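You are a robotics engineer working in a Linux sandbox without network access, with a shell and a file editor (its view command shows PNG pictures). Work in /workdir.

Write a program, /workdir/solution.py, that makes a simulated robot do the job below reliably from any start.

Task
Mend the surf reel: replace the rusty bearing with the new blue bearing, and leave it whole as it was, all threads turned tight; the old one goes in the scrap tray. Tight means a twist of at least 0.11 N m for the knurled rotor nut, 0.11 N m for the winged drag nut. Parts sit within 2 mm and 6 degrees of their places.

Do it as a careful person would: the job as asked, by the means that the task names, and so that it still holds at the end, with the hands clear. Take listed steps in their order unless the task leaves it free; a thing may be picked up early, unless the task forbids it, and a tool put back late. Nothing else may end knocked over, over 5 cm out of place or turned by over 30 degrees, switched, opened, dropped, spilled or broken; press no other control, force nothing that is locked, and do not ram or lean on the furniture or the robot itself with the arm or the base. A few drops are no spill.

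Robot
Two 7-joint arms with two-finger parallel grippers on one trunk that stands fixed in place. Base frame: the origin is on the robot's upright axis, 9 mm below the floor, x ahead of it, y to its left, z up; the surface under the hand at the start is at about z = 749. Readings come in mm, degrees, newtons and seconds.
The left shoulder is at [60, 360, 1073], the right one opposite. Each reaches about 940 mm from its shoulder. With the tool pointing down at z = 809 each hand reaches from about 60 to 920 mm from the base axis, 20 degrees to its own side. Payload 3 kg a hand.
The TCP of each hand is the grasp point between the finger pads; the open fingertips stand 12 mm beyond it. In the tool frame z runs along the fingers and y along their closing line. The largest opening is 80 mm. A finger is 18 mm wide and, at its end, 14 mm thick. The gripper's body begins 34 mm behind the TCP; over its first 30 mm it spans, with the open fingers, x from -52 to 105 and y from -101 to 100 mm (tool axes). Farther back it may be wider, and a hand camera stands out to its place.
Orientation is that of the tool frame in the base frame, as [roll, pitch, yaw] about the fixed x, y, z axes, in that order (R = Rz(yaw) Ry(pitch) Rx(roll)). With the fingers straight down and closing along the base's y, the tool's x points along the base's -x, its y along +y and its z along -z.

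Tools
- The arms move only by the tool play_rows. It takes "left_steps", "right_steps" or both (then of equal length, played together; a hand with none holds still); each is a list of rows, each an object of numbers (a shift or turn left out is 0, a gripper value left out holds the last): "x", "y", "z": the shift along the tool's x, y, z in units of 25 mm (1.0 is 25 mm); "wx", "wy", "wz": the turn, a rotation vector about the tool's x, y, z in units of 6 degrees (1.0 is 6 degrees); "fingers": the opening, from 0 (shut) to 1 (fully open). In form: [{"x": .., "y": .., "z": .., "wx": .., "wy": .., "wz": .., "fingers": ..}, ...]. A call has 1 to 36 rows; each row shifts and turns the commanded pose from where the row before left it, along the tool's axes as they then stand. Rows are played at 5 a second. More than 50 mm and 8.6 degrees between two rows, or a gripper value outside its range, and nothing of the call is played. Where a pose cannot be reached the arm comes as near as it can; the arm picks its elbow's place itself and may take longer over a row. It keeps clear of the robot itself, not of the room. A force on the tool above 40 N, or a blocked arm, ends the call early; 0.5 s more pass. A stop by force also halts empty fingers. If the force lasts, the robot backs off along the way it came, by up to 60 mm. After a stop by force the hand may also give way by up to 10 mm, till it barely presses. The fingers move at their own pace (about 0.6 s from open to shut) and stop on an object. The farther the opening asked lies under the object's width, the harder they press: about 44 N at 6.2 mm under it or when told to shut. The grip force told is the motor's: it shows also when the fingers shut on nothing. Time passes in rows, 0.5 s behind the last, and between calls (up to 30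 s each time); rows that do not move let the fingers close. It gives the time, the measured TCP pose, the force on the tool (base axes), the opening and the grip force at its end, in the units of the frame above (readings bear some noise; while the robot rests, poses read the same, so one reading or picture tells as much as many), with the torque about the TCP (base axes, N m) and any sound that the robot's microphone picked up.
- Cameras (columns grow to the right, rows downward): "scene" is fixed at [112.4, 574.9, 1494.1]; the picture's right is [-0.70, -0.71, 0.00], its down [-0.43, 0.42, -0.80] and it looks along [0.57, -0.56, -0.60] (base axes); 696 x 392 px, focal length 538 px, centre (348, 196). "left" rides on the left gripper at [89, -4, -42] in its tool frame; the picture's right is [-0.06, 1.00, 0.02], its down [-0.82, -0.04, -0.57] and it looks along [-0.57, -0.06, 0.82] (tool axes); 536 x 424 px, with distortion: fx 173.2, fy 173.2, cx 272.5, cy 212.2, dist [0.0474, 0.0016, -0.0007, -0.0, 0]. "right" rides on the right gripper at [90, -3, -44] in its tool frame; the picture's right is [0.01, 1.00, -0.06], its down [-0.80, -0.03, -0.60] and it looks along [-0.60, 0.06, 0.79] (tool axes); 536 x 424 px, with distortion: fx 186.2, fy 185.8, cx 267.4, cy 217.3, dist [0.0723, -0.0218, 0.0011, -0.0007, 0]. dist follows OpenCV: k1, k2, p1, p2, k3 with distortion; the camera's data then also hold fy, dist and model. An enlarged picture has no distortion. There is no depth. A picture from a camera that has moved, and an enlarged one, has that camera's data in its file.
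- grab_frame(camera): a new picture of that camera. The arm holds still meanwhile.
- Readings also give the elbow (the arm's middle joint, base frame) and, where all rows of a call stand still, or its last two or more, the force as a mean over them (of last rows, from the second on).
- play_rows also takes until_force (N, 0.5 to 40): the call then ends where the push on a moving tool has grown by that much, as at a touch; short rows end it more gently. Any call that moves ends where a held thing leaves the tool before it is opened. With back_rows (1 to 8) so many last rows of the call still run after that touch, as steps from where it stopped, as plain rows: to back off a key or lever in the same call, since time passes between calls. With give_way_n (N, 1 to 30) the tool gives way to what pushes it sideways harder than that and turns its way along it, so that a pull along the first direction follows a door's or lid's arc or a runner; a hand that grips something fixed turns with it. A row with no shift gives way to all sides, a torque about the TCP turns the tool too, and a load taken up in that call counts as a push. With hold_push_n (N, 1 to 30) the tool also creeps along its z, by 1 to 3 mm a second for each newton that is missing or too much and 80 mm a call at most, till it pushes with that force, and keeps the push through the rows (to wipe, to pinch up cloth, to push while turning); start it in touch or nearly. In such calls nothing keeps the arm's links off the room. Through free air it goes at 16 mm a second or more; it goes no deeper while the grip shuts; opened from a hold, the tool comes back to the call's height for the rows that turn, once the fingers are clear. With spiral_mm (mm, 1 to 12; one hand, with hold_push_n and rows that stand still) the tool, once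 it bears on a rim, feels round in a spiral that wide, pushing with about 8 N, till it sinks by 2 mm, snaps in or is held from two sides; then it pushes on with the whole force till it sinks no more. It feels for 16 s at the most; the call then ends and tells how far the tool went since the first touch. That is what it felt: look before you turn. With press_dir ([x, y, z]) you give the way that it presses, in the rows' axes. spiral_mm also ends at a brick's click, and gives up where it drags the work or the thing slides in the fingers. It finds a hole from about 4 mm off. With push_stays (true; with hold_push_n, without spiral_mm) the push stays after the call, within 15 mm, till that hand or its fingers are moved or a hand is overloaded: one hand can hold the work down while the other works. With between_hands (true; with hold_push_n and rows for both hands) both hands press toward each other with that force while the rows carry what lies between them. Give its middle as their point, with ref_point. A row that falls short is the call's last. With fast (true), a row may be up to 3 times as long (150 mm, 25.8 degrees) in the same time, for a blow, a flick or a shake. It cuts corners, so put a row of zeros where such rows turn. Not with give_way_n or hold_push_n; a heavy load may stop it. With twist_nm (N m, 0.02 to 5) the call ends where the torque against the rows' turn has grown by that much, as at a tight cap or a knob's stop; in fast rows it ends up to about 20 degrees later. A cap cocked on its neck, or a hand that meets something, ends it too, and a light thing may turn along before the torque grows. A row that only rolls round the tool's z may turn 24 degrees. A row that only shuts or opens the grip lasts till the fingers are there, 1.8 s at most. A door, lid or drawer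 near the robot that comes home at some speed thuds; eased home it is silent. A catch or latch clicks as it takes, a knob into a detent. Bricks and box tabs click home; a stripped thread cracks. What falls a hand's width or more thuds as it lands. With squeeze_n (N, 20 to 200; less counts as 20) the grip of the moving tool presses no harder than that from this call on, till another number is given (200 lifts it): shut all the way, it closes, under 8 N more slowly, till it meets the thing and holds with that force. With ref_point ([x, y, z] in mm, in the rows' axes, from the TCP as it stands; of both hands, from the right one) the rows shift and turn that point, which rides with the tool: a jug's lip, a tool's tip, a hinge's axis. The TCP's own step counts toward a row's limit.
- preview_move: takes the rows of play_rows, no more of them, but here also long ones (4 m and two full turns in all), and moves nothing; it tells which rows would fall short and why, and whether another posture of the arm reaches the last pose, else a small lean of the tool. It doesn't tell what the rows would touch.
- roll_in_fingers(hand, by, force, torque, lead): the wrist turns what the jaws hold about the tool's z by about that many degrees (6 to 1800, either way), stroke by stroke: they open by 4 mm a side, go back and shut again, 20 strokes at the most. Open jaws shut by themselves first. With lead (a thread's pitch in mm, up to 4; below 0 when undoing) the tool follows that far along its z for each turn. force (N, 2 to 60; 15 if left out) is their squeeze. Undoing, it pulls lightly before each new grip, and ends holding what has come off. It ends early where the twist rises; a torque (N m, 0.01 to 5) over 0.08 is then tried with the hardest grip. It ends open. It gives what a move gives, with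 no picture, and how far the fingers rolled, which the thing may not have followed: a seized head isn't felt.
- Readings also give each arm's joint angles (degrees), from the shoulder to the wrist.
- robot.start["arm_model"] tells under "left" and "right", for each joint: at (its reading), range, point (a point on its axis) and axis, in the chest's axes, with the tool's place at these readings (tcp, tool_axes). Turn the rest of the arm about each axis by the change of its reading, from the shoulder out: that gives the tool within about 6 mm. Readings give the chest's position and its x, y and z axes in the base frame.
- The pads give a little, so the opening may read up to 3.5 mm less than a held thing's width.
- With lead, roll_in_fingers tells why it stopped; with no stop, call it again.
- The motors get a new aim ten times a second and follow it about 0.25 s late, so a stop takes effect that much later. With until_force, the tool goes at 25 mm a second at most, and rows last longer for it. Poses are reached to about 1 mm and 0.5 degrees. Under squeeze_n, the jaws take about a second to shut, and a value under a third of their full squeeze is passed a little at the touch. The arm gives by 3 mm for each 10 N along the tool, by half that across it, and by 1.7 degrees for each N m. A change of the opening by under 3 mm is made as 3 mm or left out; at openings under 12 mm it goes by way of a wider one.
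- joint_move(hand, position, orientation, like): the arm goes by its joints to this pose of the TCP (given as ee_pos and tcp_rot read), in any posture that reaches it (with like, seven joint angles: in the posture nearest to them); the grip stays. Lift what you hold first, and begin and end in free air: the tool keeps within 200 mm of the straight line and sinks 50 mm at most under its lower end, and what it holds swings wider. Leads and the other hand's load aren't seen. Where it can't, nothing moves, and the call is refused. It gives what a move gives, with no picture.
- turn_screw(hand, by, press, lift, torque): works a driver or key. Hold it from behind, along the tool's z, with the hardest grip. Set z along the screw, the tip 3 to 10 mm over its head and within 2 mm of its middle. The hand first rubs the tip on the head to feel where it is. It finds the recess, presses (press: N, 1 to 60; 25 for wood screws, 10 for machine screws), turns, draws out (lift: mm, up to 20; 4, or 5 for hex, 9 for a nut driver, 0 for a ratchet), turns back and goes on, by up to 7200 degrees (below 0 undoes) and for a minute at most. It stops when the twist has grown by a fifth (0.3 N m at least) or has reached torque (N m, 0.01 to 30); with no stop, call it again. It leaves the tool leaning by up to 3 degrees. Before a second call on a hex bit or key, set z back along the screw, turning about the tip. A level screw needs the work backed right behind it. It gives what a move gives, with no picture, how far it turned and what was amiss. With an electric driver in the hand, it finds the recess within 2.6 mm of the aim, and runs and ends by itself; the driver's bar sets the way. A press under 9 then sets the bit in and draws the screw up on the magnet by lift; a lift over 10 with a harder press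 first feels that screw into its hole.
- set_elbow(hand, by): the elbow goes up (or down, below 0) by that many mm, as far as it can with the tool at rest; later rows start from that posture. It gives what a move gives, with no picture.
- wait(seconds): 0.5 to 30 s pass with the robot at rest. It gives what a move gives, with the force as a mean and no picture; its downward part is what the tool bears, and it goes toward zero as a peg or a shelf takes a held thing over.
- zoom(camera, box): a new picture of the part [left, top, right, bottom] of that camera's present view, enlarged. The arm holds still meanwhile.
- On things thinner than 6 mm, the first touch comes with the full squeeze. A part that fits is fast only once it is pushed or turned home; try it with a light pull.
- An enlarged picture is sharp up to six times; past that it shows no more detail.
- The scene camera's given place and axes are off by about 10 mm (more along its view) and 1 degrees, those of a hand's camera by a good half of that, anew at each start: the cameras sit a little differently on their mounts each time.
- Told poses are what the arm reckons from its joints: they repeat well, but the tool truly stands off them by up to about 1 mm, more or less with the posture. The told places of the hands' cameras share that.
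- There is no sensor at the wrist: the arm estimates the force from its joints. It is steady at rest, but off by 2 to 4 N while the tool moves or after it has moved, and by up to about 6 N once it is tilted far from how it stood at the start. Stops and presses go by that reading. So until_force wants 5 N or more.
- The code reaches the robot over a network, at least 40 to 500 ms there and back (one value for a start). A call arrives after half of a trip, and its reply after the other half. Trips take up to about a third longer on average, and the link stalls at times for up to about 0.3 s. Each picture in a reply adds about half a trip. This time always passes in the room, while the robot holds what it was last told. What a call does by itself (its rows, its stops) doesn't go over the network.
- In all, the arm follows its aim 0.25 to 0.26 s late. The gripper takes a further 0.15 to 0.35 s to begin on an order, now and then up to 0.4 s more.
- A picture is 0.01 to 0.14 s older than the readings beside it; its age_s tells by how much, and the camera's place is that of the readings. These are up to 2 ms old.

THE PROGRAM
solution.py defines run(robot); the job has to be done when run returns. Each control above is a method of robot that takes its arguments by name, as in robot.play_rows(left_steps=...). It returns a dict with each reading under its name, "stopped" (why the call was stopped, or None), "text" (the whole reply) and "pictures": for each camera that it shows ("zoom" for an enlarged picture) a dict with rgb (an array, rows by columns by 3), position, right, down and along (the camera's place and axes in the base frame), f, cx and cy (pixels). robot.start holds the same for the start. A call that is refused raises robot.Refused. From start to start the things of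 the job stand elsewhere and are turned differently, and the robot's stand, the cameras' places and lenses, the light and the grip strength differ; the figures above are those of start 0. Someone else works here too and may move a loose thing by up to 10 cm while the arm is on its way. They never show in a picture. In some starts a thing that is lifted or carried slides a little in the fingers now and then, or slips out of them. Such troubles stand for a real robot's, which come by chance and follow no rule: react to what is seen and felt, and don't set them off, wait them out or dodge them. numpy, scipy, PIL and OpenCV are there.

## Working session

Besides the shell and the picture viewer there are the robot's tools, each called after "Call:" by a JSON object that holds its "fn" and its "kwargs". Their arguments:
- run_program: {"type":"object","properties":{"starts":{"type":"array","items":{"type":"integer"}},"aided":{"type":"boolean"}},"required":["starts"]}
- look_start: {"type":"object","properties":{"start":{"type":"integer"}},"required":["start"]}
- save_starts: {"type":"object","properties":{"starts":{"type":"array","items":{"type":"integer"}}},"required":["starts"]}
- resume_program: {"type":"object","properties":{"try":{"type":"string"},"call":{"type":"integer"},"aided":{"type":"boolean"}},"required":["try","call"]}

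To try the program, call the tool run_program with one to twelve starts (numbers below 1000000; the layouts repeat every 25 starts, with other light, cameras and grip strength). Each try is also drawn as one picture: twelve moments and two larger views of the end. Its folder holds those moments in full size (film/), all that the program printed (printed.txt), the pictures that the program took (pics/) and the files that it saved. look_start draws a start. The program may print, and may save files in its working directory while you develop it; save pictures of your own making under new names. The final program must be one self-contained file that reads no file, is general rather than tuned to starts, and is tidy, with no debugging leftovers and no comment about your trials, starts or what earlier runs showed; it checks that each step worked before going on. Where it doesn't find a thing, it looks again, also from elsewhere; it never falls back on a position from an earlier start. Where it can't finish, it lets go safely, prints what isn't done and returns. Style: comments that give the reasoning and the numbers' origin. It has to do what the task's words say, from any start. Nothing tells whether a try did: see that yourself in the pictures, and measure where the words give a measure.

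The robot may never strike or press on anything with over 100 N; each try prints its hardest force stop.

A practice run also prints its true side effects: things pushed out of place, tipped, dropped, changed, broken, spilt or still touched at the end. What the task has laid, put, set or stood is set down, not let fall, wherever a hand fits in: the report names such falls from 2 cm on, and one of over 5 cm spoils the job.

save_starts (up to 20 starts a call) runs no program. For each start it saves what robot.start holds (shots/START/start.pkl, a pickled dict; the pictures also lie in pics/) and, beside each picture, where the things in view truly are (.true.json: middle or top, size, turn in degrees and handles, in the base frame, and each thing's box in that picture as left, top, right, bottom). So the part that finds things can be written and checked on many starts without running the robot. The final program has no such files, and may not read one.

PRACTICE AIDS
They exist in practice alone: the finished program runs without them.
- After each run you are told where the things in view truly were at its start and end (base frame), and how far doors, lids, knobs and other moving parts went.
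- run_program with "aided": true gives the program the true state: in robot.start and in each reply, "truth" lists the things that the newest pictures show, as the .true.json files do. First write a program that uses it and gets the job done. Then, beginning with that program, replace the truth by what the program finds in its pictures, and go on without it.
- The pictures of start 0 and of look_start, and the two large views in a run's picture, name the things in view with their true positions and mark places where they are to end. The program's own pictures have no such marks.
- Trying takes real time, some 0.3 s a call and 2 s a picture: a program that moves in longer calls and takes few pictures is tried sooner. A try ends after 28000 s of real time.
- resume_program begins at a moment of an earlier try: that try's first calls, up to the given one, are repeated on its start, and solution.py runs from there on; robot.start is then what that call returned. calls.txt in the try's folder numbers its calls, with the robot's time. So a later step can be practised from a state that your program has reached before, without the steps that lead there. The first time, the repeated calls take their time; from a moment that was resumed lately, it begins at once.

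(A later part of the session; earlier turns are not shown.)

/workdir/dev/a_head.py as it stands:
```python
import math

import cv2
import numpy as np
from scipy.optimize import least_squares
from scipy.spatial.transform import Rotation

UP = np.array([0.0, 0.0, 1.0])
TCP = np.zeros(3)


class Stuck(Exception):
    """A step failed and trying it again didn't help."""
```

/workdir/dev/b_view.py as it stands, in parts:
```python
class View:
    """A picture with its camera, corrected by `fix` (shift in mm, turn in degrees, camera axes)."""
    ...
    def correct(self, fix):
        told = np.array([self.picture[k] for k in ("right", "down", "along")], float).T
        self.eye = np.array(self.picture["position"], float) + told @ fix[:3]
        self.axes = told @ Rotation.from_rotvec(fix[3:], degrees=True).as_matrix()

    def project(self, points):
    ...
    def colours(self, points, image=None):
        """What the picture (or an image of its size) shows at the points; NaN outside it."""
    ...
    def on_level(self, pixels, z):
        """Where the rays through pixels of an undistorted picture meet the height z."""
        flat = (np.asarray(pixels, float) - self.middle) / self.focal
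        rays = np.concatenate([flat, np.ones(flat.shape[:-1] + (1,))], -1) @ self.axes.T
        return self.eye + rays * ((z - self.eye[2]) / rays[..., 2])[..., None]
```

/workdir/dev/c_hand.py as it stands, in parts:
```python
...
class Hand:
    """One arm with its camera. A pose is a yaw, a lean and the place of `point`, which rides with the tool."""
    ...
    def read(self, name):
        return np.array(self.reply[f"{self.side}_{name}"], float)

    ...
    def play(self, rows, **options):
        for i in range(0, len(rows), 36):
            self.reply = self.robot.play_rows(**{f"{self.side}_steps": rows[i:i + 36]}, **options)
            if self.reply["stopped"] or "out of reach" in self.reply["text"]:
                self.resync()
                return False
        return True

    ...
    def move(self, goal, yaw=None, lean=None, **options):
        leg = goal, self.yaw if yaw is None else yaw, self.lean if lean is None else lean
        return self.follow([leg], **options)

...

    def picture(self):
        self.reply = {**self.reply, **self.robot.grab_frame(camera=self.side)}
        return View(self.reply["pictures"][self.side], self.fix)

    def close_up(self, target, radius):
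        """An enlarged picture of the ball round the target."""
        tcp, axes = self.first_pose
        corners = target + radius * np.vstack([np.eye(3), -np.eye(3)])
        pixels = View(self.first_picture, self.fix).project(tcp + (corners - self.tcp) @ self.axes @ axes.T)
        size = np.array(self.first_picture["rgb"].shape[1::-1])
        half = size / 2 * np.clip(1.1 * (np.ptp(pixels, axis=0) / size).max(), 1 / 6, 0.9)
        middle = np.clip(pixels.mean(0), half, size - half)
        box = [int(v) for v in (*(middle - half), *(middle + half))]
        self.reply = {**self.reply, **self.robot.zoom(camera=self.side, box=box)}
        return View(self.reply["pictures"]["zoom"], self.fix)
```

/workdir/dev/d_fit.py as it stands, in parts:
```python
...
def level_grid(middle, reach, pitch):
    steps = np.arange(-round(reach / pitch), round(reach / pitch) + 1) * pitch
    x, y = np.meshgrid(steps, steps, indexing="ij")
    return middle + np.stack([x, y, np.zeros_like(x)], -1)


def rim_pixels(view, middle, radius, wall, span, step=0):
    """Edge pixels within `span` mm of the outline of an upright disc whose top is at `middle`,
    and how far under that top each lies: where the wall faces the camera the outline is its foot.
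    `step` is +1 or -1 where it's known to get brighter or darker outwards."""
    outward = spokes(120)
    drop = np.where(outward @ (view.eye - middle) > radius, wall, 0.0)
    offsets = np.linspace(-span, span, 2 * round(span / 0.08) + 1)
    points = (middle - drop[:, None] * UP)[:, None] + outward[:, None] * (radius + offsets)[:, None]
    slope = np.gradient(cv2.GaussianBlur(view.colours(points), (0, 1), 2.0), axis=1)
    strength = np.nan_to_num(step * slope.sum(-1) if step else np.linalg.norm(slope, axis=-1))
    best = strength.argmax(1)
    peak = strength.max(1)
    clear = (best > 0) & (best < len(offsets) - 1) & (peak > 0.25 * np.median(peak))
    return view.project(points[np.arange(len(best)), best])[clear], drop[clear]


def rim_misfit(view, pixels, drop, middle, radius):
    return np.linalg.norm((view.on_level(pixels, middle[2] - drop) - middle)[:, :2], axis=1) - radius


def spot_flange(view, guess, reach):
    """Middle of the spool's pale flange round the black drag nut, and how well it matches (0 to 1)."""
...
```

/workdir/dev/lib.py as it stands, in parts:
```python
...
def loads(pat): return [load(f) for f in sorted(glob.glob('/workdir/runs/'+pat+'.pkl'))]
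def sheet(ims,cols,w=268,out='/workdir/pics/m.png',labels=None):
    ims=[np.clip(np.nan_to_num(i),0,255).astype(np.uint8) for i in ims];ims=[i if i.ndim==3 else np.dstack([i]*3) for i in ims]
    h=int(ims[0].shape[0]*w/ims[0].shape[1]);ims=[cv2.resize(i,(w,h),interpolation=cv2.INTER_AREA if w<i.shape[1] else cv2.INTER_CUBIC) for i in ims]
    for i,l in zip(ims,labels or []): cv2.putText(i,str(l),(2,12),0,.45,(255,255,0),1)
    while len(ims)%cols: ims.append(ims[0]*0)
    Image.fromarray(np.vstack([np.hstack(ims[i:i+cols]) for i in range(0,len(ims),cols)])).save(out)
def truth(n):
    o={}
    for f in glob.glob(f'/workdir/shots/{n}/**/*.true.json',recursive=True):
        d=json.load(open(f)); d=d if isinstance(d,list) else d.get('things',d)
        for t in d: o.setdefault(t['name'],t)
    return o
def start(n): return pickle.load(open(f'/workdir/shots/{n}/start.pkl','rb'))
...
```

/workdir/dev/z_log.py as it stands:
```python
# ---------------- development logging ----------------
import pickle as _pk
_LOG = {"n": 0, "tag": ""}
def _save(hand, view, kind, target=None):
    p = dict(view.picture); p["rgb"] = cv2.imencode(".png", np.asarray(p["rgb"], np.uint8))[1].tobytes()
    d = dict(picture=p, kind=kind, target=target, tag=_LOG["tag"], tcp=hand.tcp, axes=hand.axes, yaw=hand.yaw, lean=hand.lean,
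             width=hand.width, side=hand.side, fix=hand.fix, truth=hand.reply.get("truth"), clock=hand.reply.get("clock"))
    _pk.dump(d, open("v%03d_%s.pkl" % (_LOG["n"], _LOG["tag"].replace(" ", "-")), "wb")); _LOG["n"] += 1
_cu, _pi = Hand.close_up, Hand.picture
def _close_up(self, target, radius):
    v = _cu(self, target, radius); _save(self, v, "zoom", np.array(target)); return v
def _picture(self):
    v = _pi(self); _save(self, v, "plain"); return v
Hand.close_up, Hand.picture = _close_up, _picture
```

```bash
cd /workdir && python3 - <<'E'
s=open('dev/d_fit.py').read()
old=s[s.index('    best = strength.argmax(1)'):s.index('def rim_misfit')]
new='''    best = np.clip(strength.argmax(1), 1, len(offsets) - 2)
    before, peak, after = (strength[np.arange(len(best)), best + k] for k in (-1, 0, 1))
    clear = (peak > np.maximum(before, after)) & (peak > 0.3 * np.median(peak))
    between = 0.5 * (after - before) / np.maximum(2 * peak - before - after, 1e-6)  # the parabola's top
    found = radius + offsets[best] + between * (offsets[1] - offsets[0])
    return view.project(middle - drop[:, None] * UP + outward * found[:, None])[clear], drop[clear]


'''
open('dev/d_fit.py','w').write(s.replace(old,new))
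E
cat > /tmp/t.py <<'E'
exec(open('/workdir/dev/lib.py').read())
def calib(V,F):
    px=[]
    for v in V:
        v.correct(np.zeros(6));px.append(v.project(spot_flange(v,F,25)[0]))
    def coarse(q):
        out=[q[:3]/6,q[3:6]/.6]
        for v,p in zip(V,px):
            v.correct(q[:6]);out.append((v.on_level(p,q[8])-q[6:])[:2]/1.0)
        return np.concatenate(out)
    q=least_squares(coarse,np.r_[np.zeros(6),F]).x;q0=q.copy()
    q=np.r_[q,q[6:]+UP*5.5,27.35,16.92]
    for span in (3,1.5,.7):
        E=[]
        for v in V:
            v.correct(q[:6]);p1,d1=rim_pixels(v,q[6:9],q[12],3,span,-1);E.append((p1[d1==0],d1[d1==0])+rim_pixels(v,q[9:12],q[13],4.6,span,1))
        def res(q,split=False):
            out=[]
            for v,(p1,d1,p2,d2) in zip(V,E):
                v.correct(q[:6]);out.append(np.concatenate([rim_misfit(v,p1,d1,q[6:9],q[12]),rim_misfit(v,p2,d2,q[9:12],q[13])]))
            return out if split else np.concatenate(out+[q[:3]/6*.1,q[3:6]/.6*.1])
        q=least_squares(res,q,loss='cauchy',f_scale=span/4).x
    return q0,q,np.array([np.median(abs(r)) for r in res(q,True)]),E
ims=[]
for n in (1,2,4,6,7,11):
    D=loads(f'047_start{n}/v00[0-8]*');t=D[0]['tr']['surf reel spool'];F=np.array(t['centre'][:2]+[t['foot_top_z'][1]])
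    print('start',n,F)
    for name,sel in (('near',[2,3,5,6,7,8]),('steep',[0,1,4,5,7,8]),('few',[2,3,5,7,8]),('all',range(9))):
        q0,q,r,E=calib([D[i]['view'] for i in sel],F)
        print(' %6s'%name,q[:6],q[6:9]-F,q[9:12]-q[6:9],q[12:],r,'coarse',q0[6:]-F)
    for i in (0,2,3,4,5,6):
        im=D[i]['view'].rgb.copy()
        for u,v in np.vstack([E[i][0],E[i][2]]): cv2.circle(im,(int(u),int(v)),2,(255,0,0),-1)
        ims.append(im)
sheet(ims[12:],6,300)
E
time python3 /tmp/t.py
```

```text
start 1 [621.  60. 897.]
   near [-4.48 -5.27 -6.58 -0.31  0.14  0.33] [ 0.51  0.25 -0.02] [-0.06 -0.03  5.55] [27.26 16.89] [0.09 0.15 0.05 0.11 0.04 0.03] coarse [0.46 0.26 0.61]
  steep [-4.02 -4.26 -4.15  0.11 -0.34  0.79] [ 0.78  0.36 48.91] [-0.41 -0.12 49.67] [30.62 11.36] [0.08 0.34 0.32 0.15 0.14 0.05] coarse [ 0.3   0.18 63.95]
    few [-4.5  -5.24 -6.45 -0.31  0.14  0.32] [0.44 0.29 0.13] [-0.08 -0.05  5.54] [27.23 16.88] [0.07 0.1  0.05 0.04 0.03] coarse [0.66 0.42 0.23]
    all [-4.17 -5.23 -6.79 -0.29  0.05  0.35] [0.64 0.18 0.05] [-0.06 -0.04  5.45] [27.29 16.93] [0.3  0.08 0.17 0.19 0.26 0.07 0.08 0.07 0.1 ] coarse [0.56 0.18 0.67]
start 2 [ 746. -117.  894.]
   near [ 4.49  0.93 -0.78 -0.29  0.18  0.54] [ 0.84 -0.04 -0.27] [-0.08 -0.06  5.19] [27.36 16.94] [0.05 0.06 0.06 0.06 0.03 0.03] coarse [ 0.73 -0.15 -0.21]
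  steep [ 4.43  1.07 -0.62 -0.28  0.27  0.42] [ 0.65  0.01 -0.47] [-0.1  -0.1   6.21] [27.39 16.84] [0.13 0.24 0.04 0.04 0.03 0.05] coarse [ 0.53  0.02 -0.23]
    few [ 4.45  0.99 -0.81 -0.29  0.2   0.49] [ 0.81  0.05 -0.28] [-0.07 -0.08  5.26] [27.38 16.94] [0.06 0.06 0.05 0.03 0.03] coarse [ 1.27  0.04 -1.06]
    all [ 4.36  1.04 -0.65 -0.28  0.25  0.48] [ 0.7  -0.02 -0.27] [-0.05 -0.06  5.28] [27.35 16.91] [0.13 0.27 0.1  0.06 0.04 0.07 0.12 0.04 0.04] coarse [ 0.62 -0.09 -0.1 ]
start 4 [770. 162. 889.]
   near [-1.05 -0.15  3.    0.66  0.17 -0.11] [ 0.21 -0.03 -1.06] [-0.09 -0.08  5.08] [27.33 16.87] [0.06 0.18 0.06 0.4  0.04 0.03] coarse [-0.27 -0.78 -0.47]
  steep [ 0.44 -0.4   2.34  0.45 -0.52  0.3 ] [-0.2   0.03 -0.75] [-0.09 -0.08  5.43] [27.39 16.86] [0.11 0.49 0.05 0.04 0.58 0.05] coarse [-0.48  0.14  2.15]
    few [-1.08 -0.28  2.98  0.67  0.22 -0.19] [ 0.37  0.02 -1.26] [-0.1  -0.07  4.96] [27.36 16.9 ] [0.08 0.17 0.05 0.04 0.03] coarse [-0.55 -0.61 -0.04]
    all [ 0.41 -0.37  2.36  0.46 -0.55  0.35] [-0.2  -0.01 -0.41] [-0.06 -0.09  4.89] [27.34 16.86] [0.13 0.42 0.22 0.22 0.05 0.09 0.48 0.56 0.05] coarse [-0.28 -0.37 -0.8 ]
start 6 [530.   4. 896.]
   near [ 1.17 -4.07 -5.62  0.08 -0.07 -0.08] [0.28 0.46 0.57] [-0.07 -0.08  6.24] [27.2  16.88] [0.09 0.06 0.06 0.17 0.04 0.04] coarse [-0.11  0.39  0.76]
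  steep [ 1.02 -3.64 -4.9   0.18 -0.25 -0.18] [1.27 0.38 5.86] [-1.32 -0.11 68.36] [33.23 12.93] [0.04 0.35 0.26 0.22 0.21 0.06] coarse [-0.11  0.4  41.9 ]
    few [ 1.2  -3.97 -5.58  0.07 -0.12  0.  ] [0.13 0.41 0.77] [-0.04 -0.11  6.21] [27.18 16.85] [0.07 0.05 0.05 0.03 0.06] coarse [-0.15  0.2   0.9 ]
    all [ 1.23 -4.01 -5.57  0.08 -0.12 -0.03] [0.17 0.45 0.63] [-0.05 -0.09  6.28] [27.21 16.87] [0.04 0.43 0.06 0.06 0.13 0.07 0.25 0.04 0.04] coarse [-0.    0.48  0.69]
start 7 [785. -80. 896.]
   near [10.72  3.01 -8.19 -0.04 -0.15  0.24] [-0.12  0.36 -0.31] [-0.11 -0.1   6.89] [27.2  16.83] [0.14 0.08 0.04 0.13 0.04 0.05] coarse [-0.27  0.32  1.96]
  steep [10.89  2.61 -8.64 -0.09 -0.29  0.42] [ 0.33  0.35 -0.32] [-0.12 -0.08  6.8 ] [27.29 16.88] [0.19 0.06 0.11 0.04 0.06 0.05] coarse [-0.76  0.22  6.92]
    few [10.69  3.06 -8.25 -0.03 -0.13  0.19] [-0.14  0.42 -0.27] [-0.09 -0.1   6.84] [27.21 16.84] [0.13 0.07 0.05 0.04 0.05] coarse [0.1  0.74 1.44]
    all [10.93  2.7  -8.54 -0.07 -0.28  0.38] [ 0.23  0.35 -0.34] [-0.13 -0.09  7.02] [27.28 16.85] [0.15 0.11 0.38 0.09 0.16 0.04 0.13 0.07 0.04] coarse [0.03 0.49 2.01]
start 11 [786. 154. 904.]
   near [-5.54  0.42  4.11 -0.33  1.3  -0.76] [ 0.3   0.63 -0.54] [-0.12 -0.04  6.6 ] [27.12 16.75] [0.14 0.1  0.05 0.3  0.04 0.04] coarse [-0.14 -0.28  0.08]
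  steep [-3.71  0.15  2.58 -0.56  0.77 -0.37] [ 0.36 -0.1  -1.1 ] [-0.05  0.01  6.01] [27.4  16.97] [0.08 0.34 0.08 0.12 0.44 0.09] coarse [ 0.51 -0.75 -4.53]
    few [-5.56  0.38  4.12 -0.33  1.31 -0.79] [ 0.34  0.67 -0.56] [-0.12 -0.05  6.55] [27.12 16.76] [0.15 0.12 0.04 0.04 0.03] coarse [-0.3   0.13  0.18]
    all [-4.24  0.1   2.58 -0.63  0.78 -0.12] [ 0.14 -0.15  0.09] [-0.08  0.01  6.11] [27.18 16.84] [0.1  0.29 0.34 0.04 0.12 0.33 0.39 0.41 0.04] coarse [-0.13 -0.47  0.25]
real	0m6.668s
user	0m11.880s
sys	0m0.111s
```

View /workdir/pics/m.png

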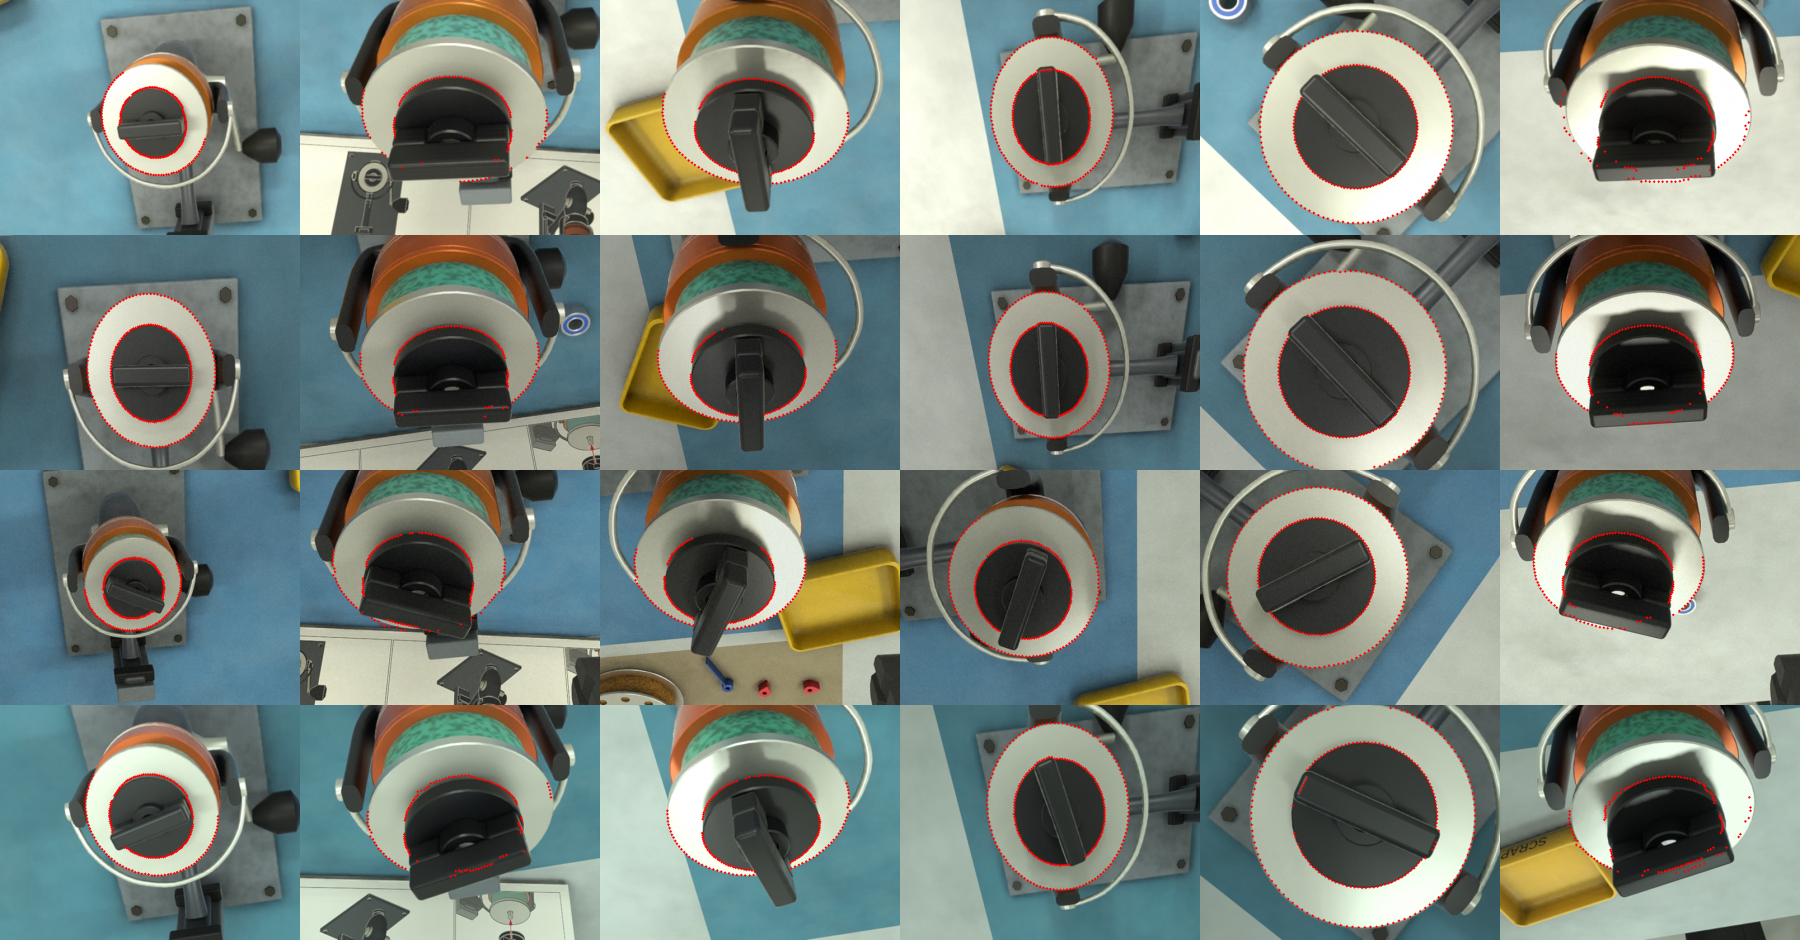

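```bash
cd /workdir && cat > dev/e1.py <<'E'
def run(robot):
    np.set_printoptions(precision=2,suppress=True,linewidth=170)
    tr={t['name']:t for t in robot.start['truth']}
    T=tr['surf reel spool']['foot_top_z'][1]-157
    A=np.array(tr['surf reel spool']['centre'][:2]+[T])
    side='left' if A[1]>0 else 'right'
    H=Hand(robot,side);I=Hand(robot,'right' if side=='left' else 'left');s=H.sign
    I.move(np.array([420,I.sign*500,1180.]),0,0)
    F=A+UP*157
    def over(P,h,psi,lean=0,cam=TCP,r=38,tag='cal'):
        H.point=np.array(cam,float);ok=H.move(P+UP*h,s*psi,lean);_LOG['tag']=tag
        p0=H.tcp;v=H.close_up(P,r) if r else H.picture();p1=H.tcp
        if tag=='cal':
            H.play([{}]);_LOG['tag']='two';H.close_up(P,r)
        if not ok: print('FAIL',tag,psi,h)
        if tag=='cal':print(psi,h,H.read('joint angles')[3],v.picture['age_s'],p1-p0,H.tcp-p0)
    C=(89,0,-42)
    over(F,140,0);over(F,50,0);over(F,50,-90);over(F,140,-90)
    over(F,150,-132,-35,C)
    over(F,50,-180);over(F,140,-180);over(F,150,-180,0,C);over(F,260,-180,0,C)
    over(A+[-140,0,0],370,0,r=0,tag='map')
    B=np.array(tr['blue bearing']['centre'])+UP*6
    over(B,190,-180,r=25,tag='blue');over(B,190,0,r=25,tag='blue')
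    Y=np.array(tr['scrap tray'].get('top') or tr['scrap tray']['centre'])
    over(Y,220,0,r=90,tag='tray')
E
cat dev/a_head.py dev/b_view.py dev/c_hand.py dev/z_log.py dev/e1.py > solution.py
```

```text
(no output)
```

Call:
{"fn": "run_program", "kwargs": {"starts": [4,6,7,11], "aided": true}}

```text
start 4: the program ran to its end; ended at 49 s after 45 calls; force stops 0; side effects: none; picture: runs/048_start4/film.png
truly, at the start (base frame, mm): blue bearing middle [756.0, 271.0, 737.0], turned 171.0 degrees; surf reel rotor middle [778.0, 163.0, 844.0], turned -83.0 degrees; surf reel spool middle [770.0, 162.0, 864.0], turned -83.0 degrees; winged drag nut middle [770.0, 162.0, 898.0], turned -83.0 degrees; scrap tray top [699.0, -6.0, 736.0], turned -68.0 degrees; scrap tray middle [699.0, -6.0, 743.0], turned -68.0 degrees
truly, at the end (base frame, mm): blue bearing middle [756.0, 271.0, 737.0], turned 171.0 degrees; surf reel rotor middle [778.0, 163.0, 844.0], turned -83.0 degrees; surf reel spool middle [770.0, 162.0, 864.0], turned -83.0 degrees; winged drag nut middle [770.0, 162.0, 898.0], turned -83.0 degrees; scrap tray top [699.0, -6.0, 736.0], turned -68.0 degrees; scrap tray middle [699.0, -6.0, 743.0], turned -68.0 degrees; gear bridge middle [674.0, -318.0, 769.0], turned -17.0 degrees; gear cover middle [879.0, -299.0, 751.0], turned -142.0 degrees; surf reel leaflet middle [1038.0, 213.0, 865.0], turned -92.0 degrees; red sealed bearing middle [781.0, -370.0, 737.0], turned -68.0 degrees
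0 140 69.9 0.12 [0. 0. 0.] [ 0.4  0.  -0.5]
0 50 76.3 0.133 [0. 0. 0.] [ 0.3  0.  -0.5]
-90 50 76.0 0.117 [0. 0. 0.] [-0.2 -0.1 -0.1]
-90 140 69.8 0.106 [0. 0. 0.] [ 0.1  0.  -0.4]
-132 150 92.2 0.13 [0. 0. 0.] [-0.1  0.  -0.1]
-180 50 75.5 0.102 [0. 0. 0.] [ 0.  -0.5 -0.2]
-180 140 69.1 0.114 [0. 0. 0.] [ 0.   0.  -0.5]
-180 150 99.1 0.122 [0. 0. 0.] [-0.2  1.1  0.1]
-180 260 89.7 0.129 [0. 0. 0.] [ 0.  -0.2 -0.4]

start 6: the program ran to its end; ended at 45 s after 45 calls; force stops 0; side effects: none; picture: runs/048_start6/film.png
truly, at the start (base frame, mm): blue bearing middle [640.0, 92.0, 745.0], turned 73.0 degrees; surf reel rotor middle [538.0, 3.0, 852.0], turned -92.0 degrees; surf reel spool middle [530.0, 4.0, 872.0], turned -92.0 degrees; winged drag nut middle [530.0, 4.0, 907.0], turned 86.0 degrees; scrap tray top [476.0, -134.0, 743.0], turned -118.0 degrees; pawl spring middle [555.0, 265.0, 744.0], turned -150.0 degrees; red pawl middle [487.0, 296.0, 744.0], turned -14.0 degrees; pawl spring middle [555.0, 370.0, 744.0], turned 169.0 degrees; red pawl middle [479.0, 392.0, 744.0], turned -27.0 degrees; bronze click wheel middle [488.0, 436.0, 743.0], turned -97.0 degrees
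truly, at the end (base frame, mm): blue bearing middle [640.0, 92.0, 745.0], turned 73.0 degrees; surf reel rotor middle [538.0, 3.0, 852.0], turned -92.0 degrees; surf reel spool middle [530.0, 4.0, 872.0], turned -92.0 degrees; winged drag nut middle [530.0, 4.0, 907.0], turned 86.0 degrees; scrap tray top [476.0, -134.0, 743.0], turned -118.0 degrees; scrap tray middle [476.0, -134.0, 751.0], turned -118.0 degrees; surf reel leaflet middle [849.0, -36.0, 872.0], turned -86.0 degrees; gear cover middle [577.0, -469.0, 759.0], turned -142.0 degrees; gear bridge middle [403.0, -472.0, 777.0], turned -96.0 degrees; pinion gear middle [452.0, -561.0, 747.0], turned -76.0 degrees; brass drive gear middle [388.0, -600.0, 745.0], turned -76.0 degrees; red sealed bearing middle [483.0, -592.0, 745.0], turned -122.0 degrees
0 140 112.4 0.024 [0. 0. 0.] [-0.5 -1.1 -1.1]
0 50 117.4 0.028 [0. 0. 0.] [-0.1  0.   0.1]
-90 50 117.2 0.043 [0. 0. 0.] [0.1 0.  0.1]
-90 140 112.3 0.038 [0. 0. 0.] [-0.1 -0.1 -0.5]
-132 150 112.2 0.05 [0. 0. 0.] [-0.3 -0.2  0. ]
-180 50 116.9 0.048 [0. 0. 0.] [0.1 0.  0.2]
-180 140 112.3 0.043 [0. 0. 0.] [-0.4 -0.4 -0.5]
-180 150 128.9 0.032 [0. 0. 0.] [ 0.2  0.2 -0.2]
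-180 260 119.2 0.047 [0. 0. 0.] [ 0.  -0.3 -0.4]

start 7: the program ran to its end; ended at 50 s after 45 calls; force stops 0; side effects: none; picture: runs/048_start7/film.png
truly, at the start (base frame, mm): blue bearing middle [615.0, -114.0, 745.0], turned 43.0 degrees; surf reel rotor middle [793.0, -79.0, 851.0], turned -85.0 degrees; surf reel spool middle [785.0, -80.0, 872.0], turned -85.0 degrees; winged drag nut middle [785.0, -80.0, 908.0], turned -112.0 degrees; scrap tray top [705.0, 85.0, 743.0], turned -166.0 degrees; scrap tray middle [705.0, 85.0, 750.0], turned -166.0 degrees; red pawl middle [721.0, 208.0, 743.0], turned 2.0 degrees; bronze click wheel middle [672.0, 314.0, 743.0], turned -89.0 degrees
truly, at the end (base frame, mm): blue bearing middle [615.0, -114.0, 745.0], turned 43.0 degrees; surf reel rotor middle [793.0, -79.0, 851.0], turned -85.0 degrees; surf reel spool middle [785.0, -80.0, 872.0], turned -85.0 degrees; winged drag nut middle [785.0, -80.0, 908.0], turned -112.0 degrees; scrap tray top [705.0, 85.0, 743.0], turned -166.0 degrees; scrap tray middle [705.0, 85.0, 750.0], turned -166.0 degrees; red pawl middle [721.0, 208.0, 743.0], turned 2.0 degrees; red pawl middle [766.0, 209.0, 743.0], turned 77.0 degrees; pawl spring middle [810.0, 185.0, 743.0], turned -155.0 degrees; fly reel spool middle [896.0, 225.0, 759.0], turned -156.0 degrees; bronze click wheel middle [672.0, 314.0, 743.0], turned -89.0 degrees; pawl spring middle [828.0, 281.0, 743.0], turned 174.0 degrees; wooden grip middle [683.0, 371.0, 752.0], turned -84.0 degrees; surf reel leaflet middle [1088.0, -84.0, 872.0], turned -97.0 degrees
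0 140 45.9 0.044 [0. 0. 0.] [ 0.  -0.5  0.3]
0 50 57.8 0.024 [0. 0. 0.] [-0.1  0.2 -0.5]
-90 50 57.8 0.043 [0. 0. 0.] [0.  0.  0.2]
-90 140 46.1 0.03 [0. 0. 0.] [ 0.1 -0.2 -0.3]
-132 150 75.6 0.046 [0. 0. 0.] [-0.1 -0.4 -0.5]
-180 50 57.2 0.029 [0. 0. 0.] [ 0.3 -0.2  0.3]
-180 140 46.1 0.026 [0. 0. 0.] [ 0.1  0.  -0.5]
-180 150 86.8 0.045 [0. 0. 0.] [-1.2 -0.2 -0.2]
-180 260 75.4 0.033 [0. 0. 0.] [0.2 0.4 0.3]

start 11: the program ran to its end; ended at 45 s after 45 calls; force stops 0; side effects: none; picture: runs/048_start11/film.png
truly, at the start (base frame, mm): blue bearing middle [662.0, 402.0, 752.0], turned -20.0 degrees; surf reel rotor middle [794.0, 155.0, 859.0], turned -86.0 degrees; surf reel spool middle [786.0, 154.0, 879.0], turned -86.0 degrees; winged drag nut middle [786.0, 154.0, 915.0], turned 108.0 degrees; scrap tray top [582.0, 244.0, 751.0], turned 108.0 degrees; scrap tray middle [582.0, 244.0, 758.0], turned 108.0 degrees; red pawl middle [695.0, 434.0, 751.0], turned 34.0 degrees
truly, at the end (base frame, mm): blue bearing middle [662.0, 402.0, 752.0], turned -20.0 degrees; surf reel rotor middle [794.0, 155.0, 859.0], turned -86.0 degrees; surf reel spool middle [786.0, 154.0, 879.0], turned -86.0 degrees; winged drag nut middle [786.0, 154.0, 915.0], turned 108.0 degrees; scrap tray top [582.0, 244.0, 751.0], turned 108.0 degrees; scrap tray middle [582.0, 244.0, 758.0], turned 108.0 degrees; red pawl middle [695.0, 434.0, 751.0], turned 34.0 degrees; pawl spring middle [797.0, 398.0, 751.0], turned -138.0 degrees; red pawl middle [724.0, 526.0, 751.0], turned -52.0 degrees; fly reel spool middle [891.0, 439.0, 767.0], turned -73.0 degrees; bronze click wheel middle [776.0, 556.0, 750.0], turned -33.0 degrees; pawl spring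 middle [826.0, 513.0, 751.0], turned 160.0 degrees
0 140 60.0 0.116 [0. 0. 0.] [ 0.2  0.5 -1.9]
0 50 68.8 0.115 [0. 0. 0.] [-0.3  0.1 -0.1]
-90 50 68.3 0.124 [0. 0. 0.] [ 0.   0.1 -0.1]
-90 140 59.9 0.123 [0. 0. 0.] [-0.2 -0.1 -0.1]
-132 150 87.3 0.111 [0. 0. 0.] [ 0.1 -0.2 -0.1]
-180 50 67.9 0.134 [0. 0. 0.] [ 0.   0.8 -0.4]
-180 140 59.1 0.109 [0. 0. 0.] [0.2 0.3 0. ]
-180 150 93.8 0.107 [0. 0. 0.] [-0.2 -0.5  0. ]
-180 260 82.7 0.128 [0. 0. 0.] [ 0.  -0.4 -0.3]
```

```bash
cd /workdir; ls runs | tail -4; python3 - <<'E'
s=open('/tmp/t.py').read()
s=s[:s.index('ims=[]')]+'''
R=sorted(os.listdir('/workdir/runs'))[-1][:3]
for n in (4,6,7,11):
  for tag in ('cal','two'):
    D=loads(f'{R}_start{n}/v*{tag}');t=D[0]['tr']['surf reel spool'];F=np.array(t['centre'][:2]+[t['foot_top_z'][1]])
    print('start',n,F,tag)
    for name,sel in (('axis',[0,1,2,3,4,5,6]),('high',[0,3,4,6,7,8]),('all',range(9))):
        q0,q,r,E=calib([D[i]['view'] for i in sel],F)
        print(' %6s'%name,q[:6],q[6:9]-F,q[9:12]-q[6:9],q[12:],r)
'''
open('/tmp/t2.py','w').write(s)
E
python3 /tmp/t2.py
```

```text
048_start11
048_start4
048_start6
048_start7
start 4 [770. 162. 889.] cal
   axis [-0.04 -1.17  3.13  0.35 -0.33  0.19] [-0.14 -0.05 -1.96] [ 0.01 -0.08  4.71] [27.3  16.88] [0.26 0.06 0.05 0.08 0.19 0.49 0.14]
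   high [ 0.29 -0.28  3.85  0.68 -0.38  0.34] [-0.06 -0.09 -2.61] [-0.05 -0.09  5.17] [27.42 16.89] [0.08 0.24 0.09 0.25 0.08 0.07]
    all [-0.03 -0.42  3.69  0.62 -0.33  0.42] [-0.13 -0.09 -2.23] [ 0.01 -0.1   5.04] [27.35 16.83] [0.12 0.11 0.07 0.26 0.18 0.45 0.19 0.1  0.07]
start 4 [770. 162. 889.] two
   axis [ 4.91 -0.46  2.79  0.26 -2.26  2.99] [-0.34 -0.   -0.96] [ 0.06 -0.17  4.61] [27.36 16.94] [0.11 0.06 0.05 0.11 0.06 0.18 0.07]
   high [ 0.39 -0.83  2.91  0.38 -0.52  0.3 ] [-0.28  0.05 -1.42] [-0.01 -0.08  4.81] [27.36 16.9 ] [0.08 0.06 0.05 0.13 0.04 0.04]
    all [ 0.35 -0.85  2.78  0.35 -0.53  0.36] [-0.3  -0.01 -1.13] [ 0.03 -0.1   4.71] [27.32 16.88] [0.08 0.08 0.06 0.12 0.09 0.2  0.1  0.03 0.04]
start 6 [530.   4. 896.] cal
   axis [ 3.05 -5.02 -5.87 -0.22 -0.72  1.  ] [0.11 0.7  0.31] [-0.   -0.08  6.23] [27.28 16.9 ] [0.07 0.23 0.05 0.11 0.07 0.12 0.12]
   high [ 1.49 -4.27 -4.74  0.08 -0.11 -0.29] [0.11 0.65 0.03] [-0.05 -0.12  6.62] [27.2 16.8] [0.08 0.17 0.04 0.06 0.04 0.05]
    all [ 1.1  -4.32 -4.73  0.09 -0.01 -0.28] [ 0.14  0.7  -0.1 ] [-0.04 -0.11  6.54] [27.2  16.81] [0.08 0.29 0.14 0.17 0.06 0.13 0.09 0.07 0.07]
start 6 [530.   4. 896.] two
   axis [ 1.52 -5.01 -5.7  -0.21 -0.18  0.01] [0.13 0.71 0.51] [-0.02 -0.06  6.15] [27.23 16.89] [0.07 0.15 0.05 0.06 0.06 0.31 0.08]
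   high [ 1.17 -4.57 -4.98 -0.05 -0.06 -0.17] [0.1  0.72 0.32] [-0.05 -0.1   6.36] [27.18 16.82] [0.08 0.06 0.04 0.05 0.04 0.04]
    all [ 1.13 -4.62 -5.02 -0.05 -0.04 -0.19] [0.15 0.73 0.27] [-0.04 -0.09  6.25] [27.19 16.84] [0.07 0.17 0.07 0.07 0.04 0.26 0.09 0.04 0.04]
start 7 [785. -80. 896.] cal
   axis [10.79  2.85 -8.6  -0.04 -0.19  0.28] [ 0.1   0.25 -0.26] [-0.14 -0.1   6.9 ] [27.21 16.85] [0.06 0.12 0.21 0.2  0.03 0.09 0.13]
   high [10.9   2.66 -8.86 -0.07 -0.22  0.28] [ 0.2   0.21 -0.56] [-0.15 -0.07  6.98] [27.33 16.9 ] [0.08 0.19 0.04 0.09 0.03 0.04]
    all [10.82  2.74 -8.81 -0.07 -0.19  0.25] [ 0.1   0.25 -0.28] [-0.13 -0.08  6.93] [27.28 16.89] [0.07 0.1  0.24 0.18 0.04 0.08 0.14 0.03 0.04]
start 7 [785. -80. 896.] two
   axis [11.26  2.73 -8.44 -0.1  -0.37  0.5 ] [ 0.15  0.29 -0.3 ] [-0.16 -0.12  6.88] [27.24 16.84] [0.06 0.11 0.19 0.23 0.05 0.06 0.09]
   high [10.52  2.38 -9.27 -0.18 -0.12  0.25] [ 0.22  0.32 -0.23] [-0.12 -0.06  6.81] [27.32 16.92] [0.11 0.16 0.05 0.13 0.04 0.03]
    all [10.53  2.43 -9.2  -0.18 -0.11  0.23] [ 0.12  0.32 -0.04] [-0.12 -0.06  6.76] [27.28 16.9 ] [0.06 0.21 0.12 0.17 0.05 0.06 0.17 0.04 0.03]
start 11 [786. 154. 904.] cal
   axis [-5.88  1.75  4.01 -0.14  1.34 -0.01] [ 0.41 -0.47 -0.13] [-0.24 -0.05  6.27] [27.07 16.73] [0.39 0.17 0.08 0.36 0.04 0.28 0.07]
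   high [-1.34 -0.41  0.79 -0.71  0.06 -0.14] [ 0.96 -0.47  0.44] [-0.07 -0.15  5.95] [27.27 16.96] [0.18 0.3  0.49 0.07 0.05 0.06]
    all [-4.89  1.43  2.94 -0.07  1.09 -0.33] [ 0.97 -0.49 -0.39] [-0.18 -0.06  6.31] [27.27 16.88] [0.07 0.39 0.05 0.25 0.05 0.38 0.09 0.51 0.05]
start 11 [786. 154. 904.] two
   axis [-7.59  0.78  2.55 -0.54  1.8  -1.59] [-0.05 -0.28  0.22] [-0.14 -0.03  6.15] [27.29 16.93] [0.06 0.16 0.05 0.09 0.05 0.05 0.17]
   high [-4.87  1.21  3.16 -0.38  0.84 -0.01] [-0.08 -0.24 -0.47] [-0.09 -0.07  6.31] [27.34 16.92] [0.07 0.06 0.05 0.17 0.05 0.04]
    all [-4.66  1.08  3.   -0.44  0.79 -0.  ] [-0.1  -0.3  -0.01] [-0.1  -0.06  6.35] [27.27 16.85] [0.14 0.13 0.08 0.12 0.07 0.11 0.16 0.05 0.08]
```

```bash
cd /workdir && cat > dev/e_reel.py <<'E'
def ramp(value, low, high):
    return np.clip(np.nan_to_num((value - low) / (high - low)), 0, 1)


def reel_likeness(view, feet):
    """How much the picture looks like the whole reel standing at each of these places (0 to 1):
    orange skirt, teal line, pale flange, black nut."""
    toward = (view.eye - feet) * (1, 1, 0)
    toward /= np.linalg.norm(toward, axis=-1, keepdims=True) + 1e-6
    aside = np.cross(UP, toward)

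    def band(radius, height, angles):
        ways = [toward * math.cos(a) + aside * math.sin(a) for a in np.radians(angles)]
        return np.array([view.colours(feet + radius * way + height * UP) for way in ways]) + 4

    skirt, line = band(28, 124, (-30, 0, 30)), band(25, 146, (-30, 0, 30))
    flange, nut = band(23, 157, (-100, -50, 0, 50, 100)), band(8, 162, (0, 120, 240))
    orange = ramp((skirt[..., 0] - skirt[..., 1:].max(-1)) / skirt.sum(-1), 0.05, 0.18).mean(0)
    teal = ramp(np.minimum(line[..., 1] - line[..., 0], 3 * (line[..., 1] - 0.9 * line[..., 2]))
                / line.sum(-1), 0.02, 0.12).mean(0)
    ring = ramp(flange.min(-1) / nut.max(-1).mean(0), 1.1, 2.0).mean(0)
    return ((orange + 0.1) * (teal + 0.3) * (ring + 0.1) / 1.573).astype(np.float32)


def reel_candidates(views, table):
    """Likely places of the reel's foot, the best first. The cameras disagree by a
    centimetre or two, so each one's evidence is spread that far before they are added."""
    feet = level_grid(np.array([600.0, 0.0, table]), 480, 4)
    maps = [reel_likeness(view, feet) for view in views]
    votes = sum(cv2.GaussianBlur(cv2.dilate(m, np.ones((7, 7))), (0, 0), 2.5) for m in maps)
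    found = []
    while len(found) < 3 and votes.max() > 0.3:
        best = np.unravel_index(votes.argmax(), votes.shape)
        found.append((feet[best], votes.max()))
        votes[np.linalg.norm(feet - feet[best], axis=-1) < 70] = 0
    return found


def calibrate(views, guess):
    """The hand camera's error, and the middles of the spool's flange and of the drag nut's disc.
    Both rims must come out at one place from every view."""
    spread = np.repeat([6.0, 0.6], 3)  # how far the told camera pose may be off
    pixels = [view.project(spot_flange(view, guess, 30)[0]) for view in views]

    def middles_apart(q):
        for view in views:
            view.correct(q[:6])
        return np.concatenate([(view.on_level(pixel, q[8]) - q[6:])[:2] for view, pixel in zip(views, pixels)]
                              + [q[:6] / spread, (q[8:] - guess[2]) / 20])

    def rims_apart(q):
        misfits = [0.1 * q[:6] / spread]
        for view, (flange, nut) in zip(views, rims):
            view.correct(q[:6])
            misfits += [rim_misfit(view, *flange, q[6:9], q[12]), rim_misfit(view, *nut, q[9:12], q[13])]
        return np.concatenate(misfits)

    q = least_squares(middles_apart, np.r_[np.zeros(6), guess]).x
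    q = np.r_[q, q[6:] + 5.5 * UP, 27.3, 16.9]
    for span in (3.0, 1.5, 0.8):
        rims = []
        for view in views:
            view.correct(q[:6])
            edge, drop = rim_pixels(view, q[6:9], q[12], 1.0, span, -1)
            far = drop == 0  # the flange's near side shows two edges close together
            rims.append(((edge[far], drop[far]), rim_pixels(view, q[9:12], q[13], 4.6, span, +1)))
        fit = least_squares(rims_apart, q, loss="cauchy", f_scale=span / 4)
        q = fit.x
    rims_apart(q)
    return q[:6], q[6:9], q[9:12], float(np.median(abs(fit.fun)))


def heading(degrees):
    return np.array([math.cos(math.radians(degrees)), math.sin(math.radians(degrees)), 0.0])


def wing_angle(views, top):
    """Direction of the drag nut's wing (0 to 180). It is black on black, but its edges stand
    out once the picture is averaged along them."""
    along, across = np.meshgrid(np.arange(-13, 13.1, 0.5), np.arange(-5.5, 5.6, 0.2), indexing="ij")

    def sharpness(angle):
        points = top + along[..., None] * heading(angle) + across[..., None] * heading(angle + 90)
        return sum(np.nansum(np.diff(np.median(np.log(view.colours(points).sum(-1) + 20), axis=0)) ** 2)
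                   for view in views)

    return float(max(range(180), key=sharpness))


E
cat > /tmp/t.py <<'E'
exec(open('/workdir/dev/lib.py').read())
import time
for n in sorted(map(int,os.listdir('/workdir/shots'))):
    s=start(n);t=truth(n)['surf reel spool'];t0=time.time()
    c=reel_candidates([View(p) for p in s['pictures'].values()],742)
    print(n,[((p[:2]-t['centre'][:2]).round(),round(float(v),2)) for p,v in c],round(time.time()-t0,2))
for R,n,tag,sel in [(48,n,'two',[0,3,4,6,7,8]) for n in (4,6,7,11)]+[(47,n,'cal',[2,3,5,7,8]) for n in (1,2)]:
    D=loads(f'0{R}_start{n}/v*{tag}');t=D[0]['tr']['surf reel spool'];F=np.array(t['centre'][:2]+[t['foot_top_z'][1]])
    V=[D[i]['view'] for i in sel];t0=time.time()
    fix,fl,nut,m=calibrate(V,F+[6,-5,12]);print(n,fix,fl-F,nut-fl,m,wing_angle(V,nut+13.8*UP),D[0]['tr']['winged drag nut']['yaw']%180,[wing_angle([v],nut+13.8*UP) for v in V],time.time()-t0)
E
python3 /tmp/t.py
```

```text
0 [(array([ 1., -8.]), 2.08)] 0.3
1 [(array([-1.,  0.]), 1.99)] 0.29
2 [(array([-10.,   9.]), 1.96)] 0.27
3 [(array([ 0., -3.]), 2.16)] 0.28
4 [(array([-2., 10.]), 1.8)] 0.28
5 [(array([ 1., -2.]), 2.4)] 0.28
6 [(array([-2., -8.]), 1.98)] 0.27
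7 [(array([-13.,   4.]), 1.84)] 0.28
8 [(array([-4.,  3.]), 1.94)] 0.28
9 [(array([2., 7.]), 1.58)] 0.27
10 [(array([-6.,  1.]), 1.42)] 0.29
11 [(array([-6.,  6.]), 1.6)] 0.27
25 [(array([-11.,   4.]), 1.79)] 0.3
26 [(array([-5., -8.]), 2.31)] 0.29
27 [(array([ -2., -16.]), 1.85)] 0.3
28 [(array([-12.,  -7.]), 1.88)] 0.3
29 [(array([-14., -10.]), 2.39)] 0.3
30 [(array([ 1., -3.]), 1.92)] 0.29
31 [(array([-6.,  0.]), 1.82)] 0.3
32 [(array([-5.,  4.]), 2.32)] 0.3
33 [(array([-4.,  3.]), 2.08)] 0.3
34 [(array([-6., 15.]), 2.29)] 0.34
35 [(array([-6.,  1.]), 2.01)] 0.31
36 [(array([-6., -6.]), 2.05)] 0.33
50 [(array([9., 4.]), 2.32)] 0.3
51 [(array([-1.,  0.]), 2.26)] 0.29
52 [(array([-6.,  4.]), 2.21)] 0.32
53 [(array([0., 5.]), 1.36)] 0.31
54 [(array([-14.,   2.]), 1.79)] 0.3
55 [(array([ 1., -3.]), 1.59)] 0.31
56 [(array([-6.,  0.]), 1.4)] 0.31
57 [(array([ -5., -12.]), 2.3)] 0.31
4 [ 0.4  -0.83  2.91  0.38 -0.52  0.3 ] [-0.27  0.04 -1.42] [-0.01 -0.08  4.81] 0.052983790316140755 97.0 97.0 [97.0, 97.0, 97.0, 97.0, 97.0, 97.0] 0.7904524803161621
6 [ 1.18 -4.57 -4.98 -0.05 -0.07 -0.17] [0.1  0.71 0.32] [-0.05 -0.09  6.36] 0.04735316170417292 86.0 86.0 [86.0, 87.0, 87.0, 86.0, 86.0, 86.0] 0.7820978164672852
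7 [10.52  2.38 -9.27 -0.18 -0.12  0.25] [ 0.22  0.32 -0.24] [-0.12 -0.06  6.82] 0.06440711746846794 68.0 68.0 [68.0, 68.0, 68.0, 68.0, 68.0, 68.0] 0.763108491897583
11 [-4.89  1.2   3.17 -0.38  0.85 -0.01] [-0.08 -0.23 -0.46] [-0.09 -0.07  6.31] 0.05998163585721805 108.0 108.0 [108.0, 108.0, 108.0, 108.0, 108.0, 108.0] 0.732475757598877
1 [-4.35 -5.44 -6.95 -0.3   0.23  0.19] [0.88 0.17 1.52] [-0.11 -0.07  8.2 ] 0.10162948368812508 178.0 178.0 [36.0, 26.0, 178.0, 178.0, 178.0] 0.7297165393829346
2 [ 4.46  0.99 -0.8  -0.29  0.2   0.49] [ 0.8   0.03 -0.27] [-0.07 -0.07  5.24] 0.03922597355934343 61.0 61.0 [68.0, 0.0, 61.0, 61.0, 61.0] 0.6122620105743408
```

```bash
cd /workdir && python3 - <<'E'
s=open('dev/c_hand.py').read()
s=s.replace('''    def picture(self):
''','''    def rest(self):
        """The tool creeps on for a moment after a move, and a picture is older than its pose."""
        self.play([{}, {}])

    def picture(self):
        self.rest()
''').replace('''round the target."""
''','''round the target."""
        self.rest()
''')
open('dev/c_hand.py','w').write(s)
E
cat > dev/e1.py <<'E'
def run(robot):
    np.set_printoptions(precision=2,suppress=True,linewidth=170)
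    A=reel_candidates([View(p) for p in robot.start['pictures'].values()],742)[0][0]
    side='left' if A[1]>0 else 'right'
    H=Hand(robot,side);I=Hand(robot,'right' if side=='left' else 'left');s=H.sign
    I.move(np.array([420,I.sign*500,1180.]),0,0)
    F=A+UP*157
    def over(P,h,psi,lean=0,cam=TCP,r=52,tag='cal',at=None):
        H.point=np.array(cam,float);ok=H.move(P+UP*h,s*psi,lean);_LOG['tag']=tag
        p0=H.tcp;v=H.close_up(P if at is None else at,r) if r else H.picture();print(ok,p0-H.aim_tcp,H.tcp-H.aim_tcp)
        return v
    C=(89,0,-42)
    V=[over(F,140,0),over(F,140,-90),over(F,150,-132,-35,C),over(F,140,-180),over(F,150,-180,0,C),over(F,260,-180,0,C)]
    H.fix,F,N,m=calibrate(V,F);print(H.fix,F,N,m);A=F-157*UP
    over(A+[40,0,0],400,-180,0,C,100,'stand',A+[45,10,50])
    over(A+[40,110,0],170,-90,10,TCP,100,'stand',A+[45,10,70])
    over(A+[0,110,0],230,-90,0,TCP,0,'x')
    over(A+[-100,20,0],230,0,0,TCP,0,'x')
    over(A+[-100,20,0],150,0,10,TCP,100,'stand',A+[45,10,70])
    over(A+[-100,-110,0],230,0,0,TCP,0,'x')
    over(A+[10,-110,0],200,70,0,TCP,100,'stand',A+[45,10,70])
    over(A+[-140,0,0],370,0,r=0,tag='map')
    _pk.dump(A,open('A.pk','wb'))
E
cat dev/[a-e]_*.py dev/z_log.py dev/e1.py > solution.py
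```

```text
(no output)
```

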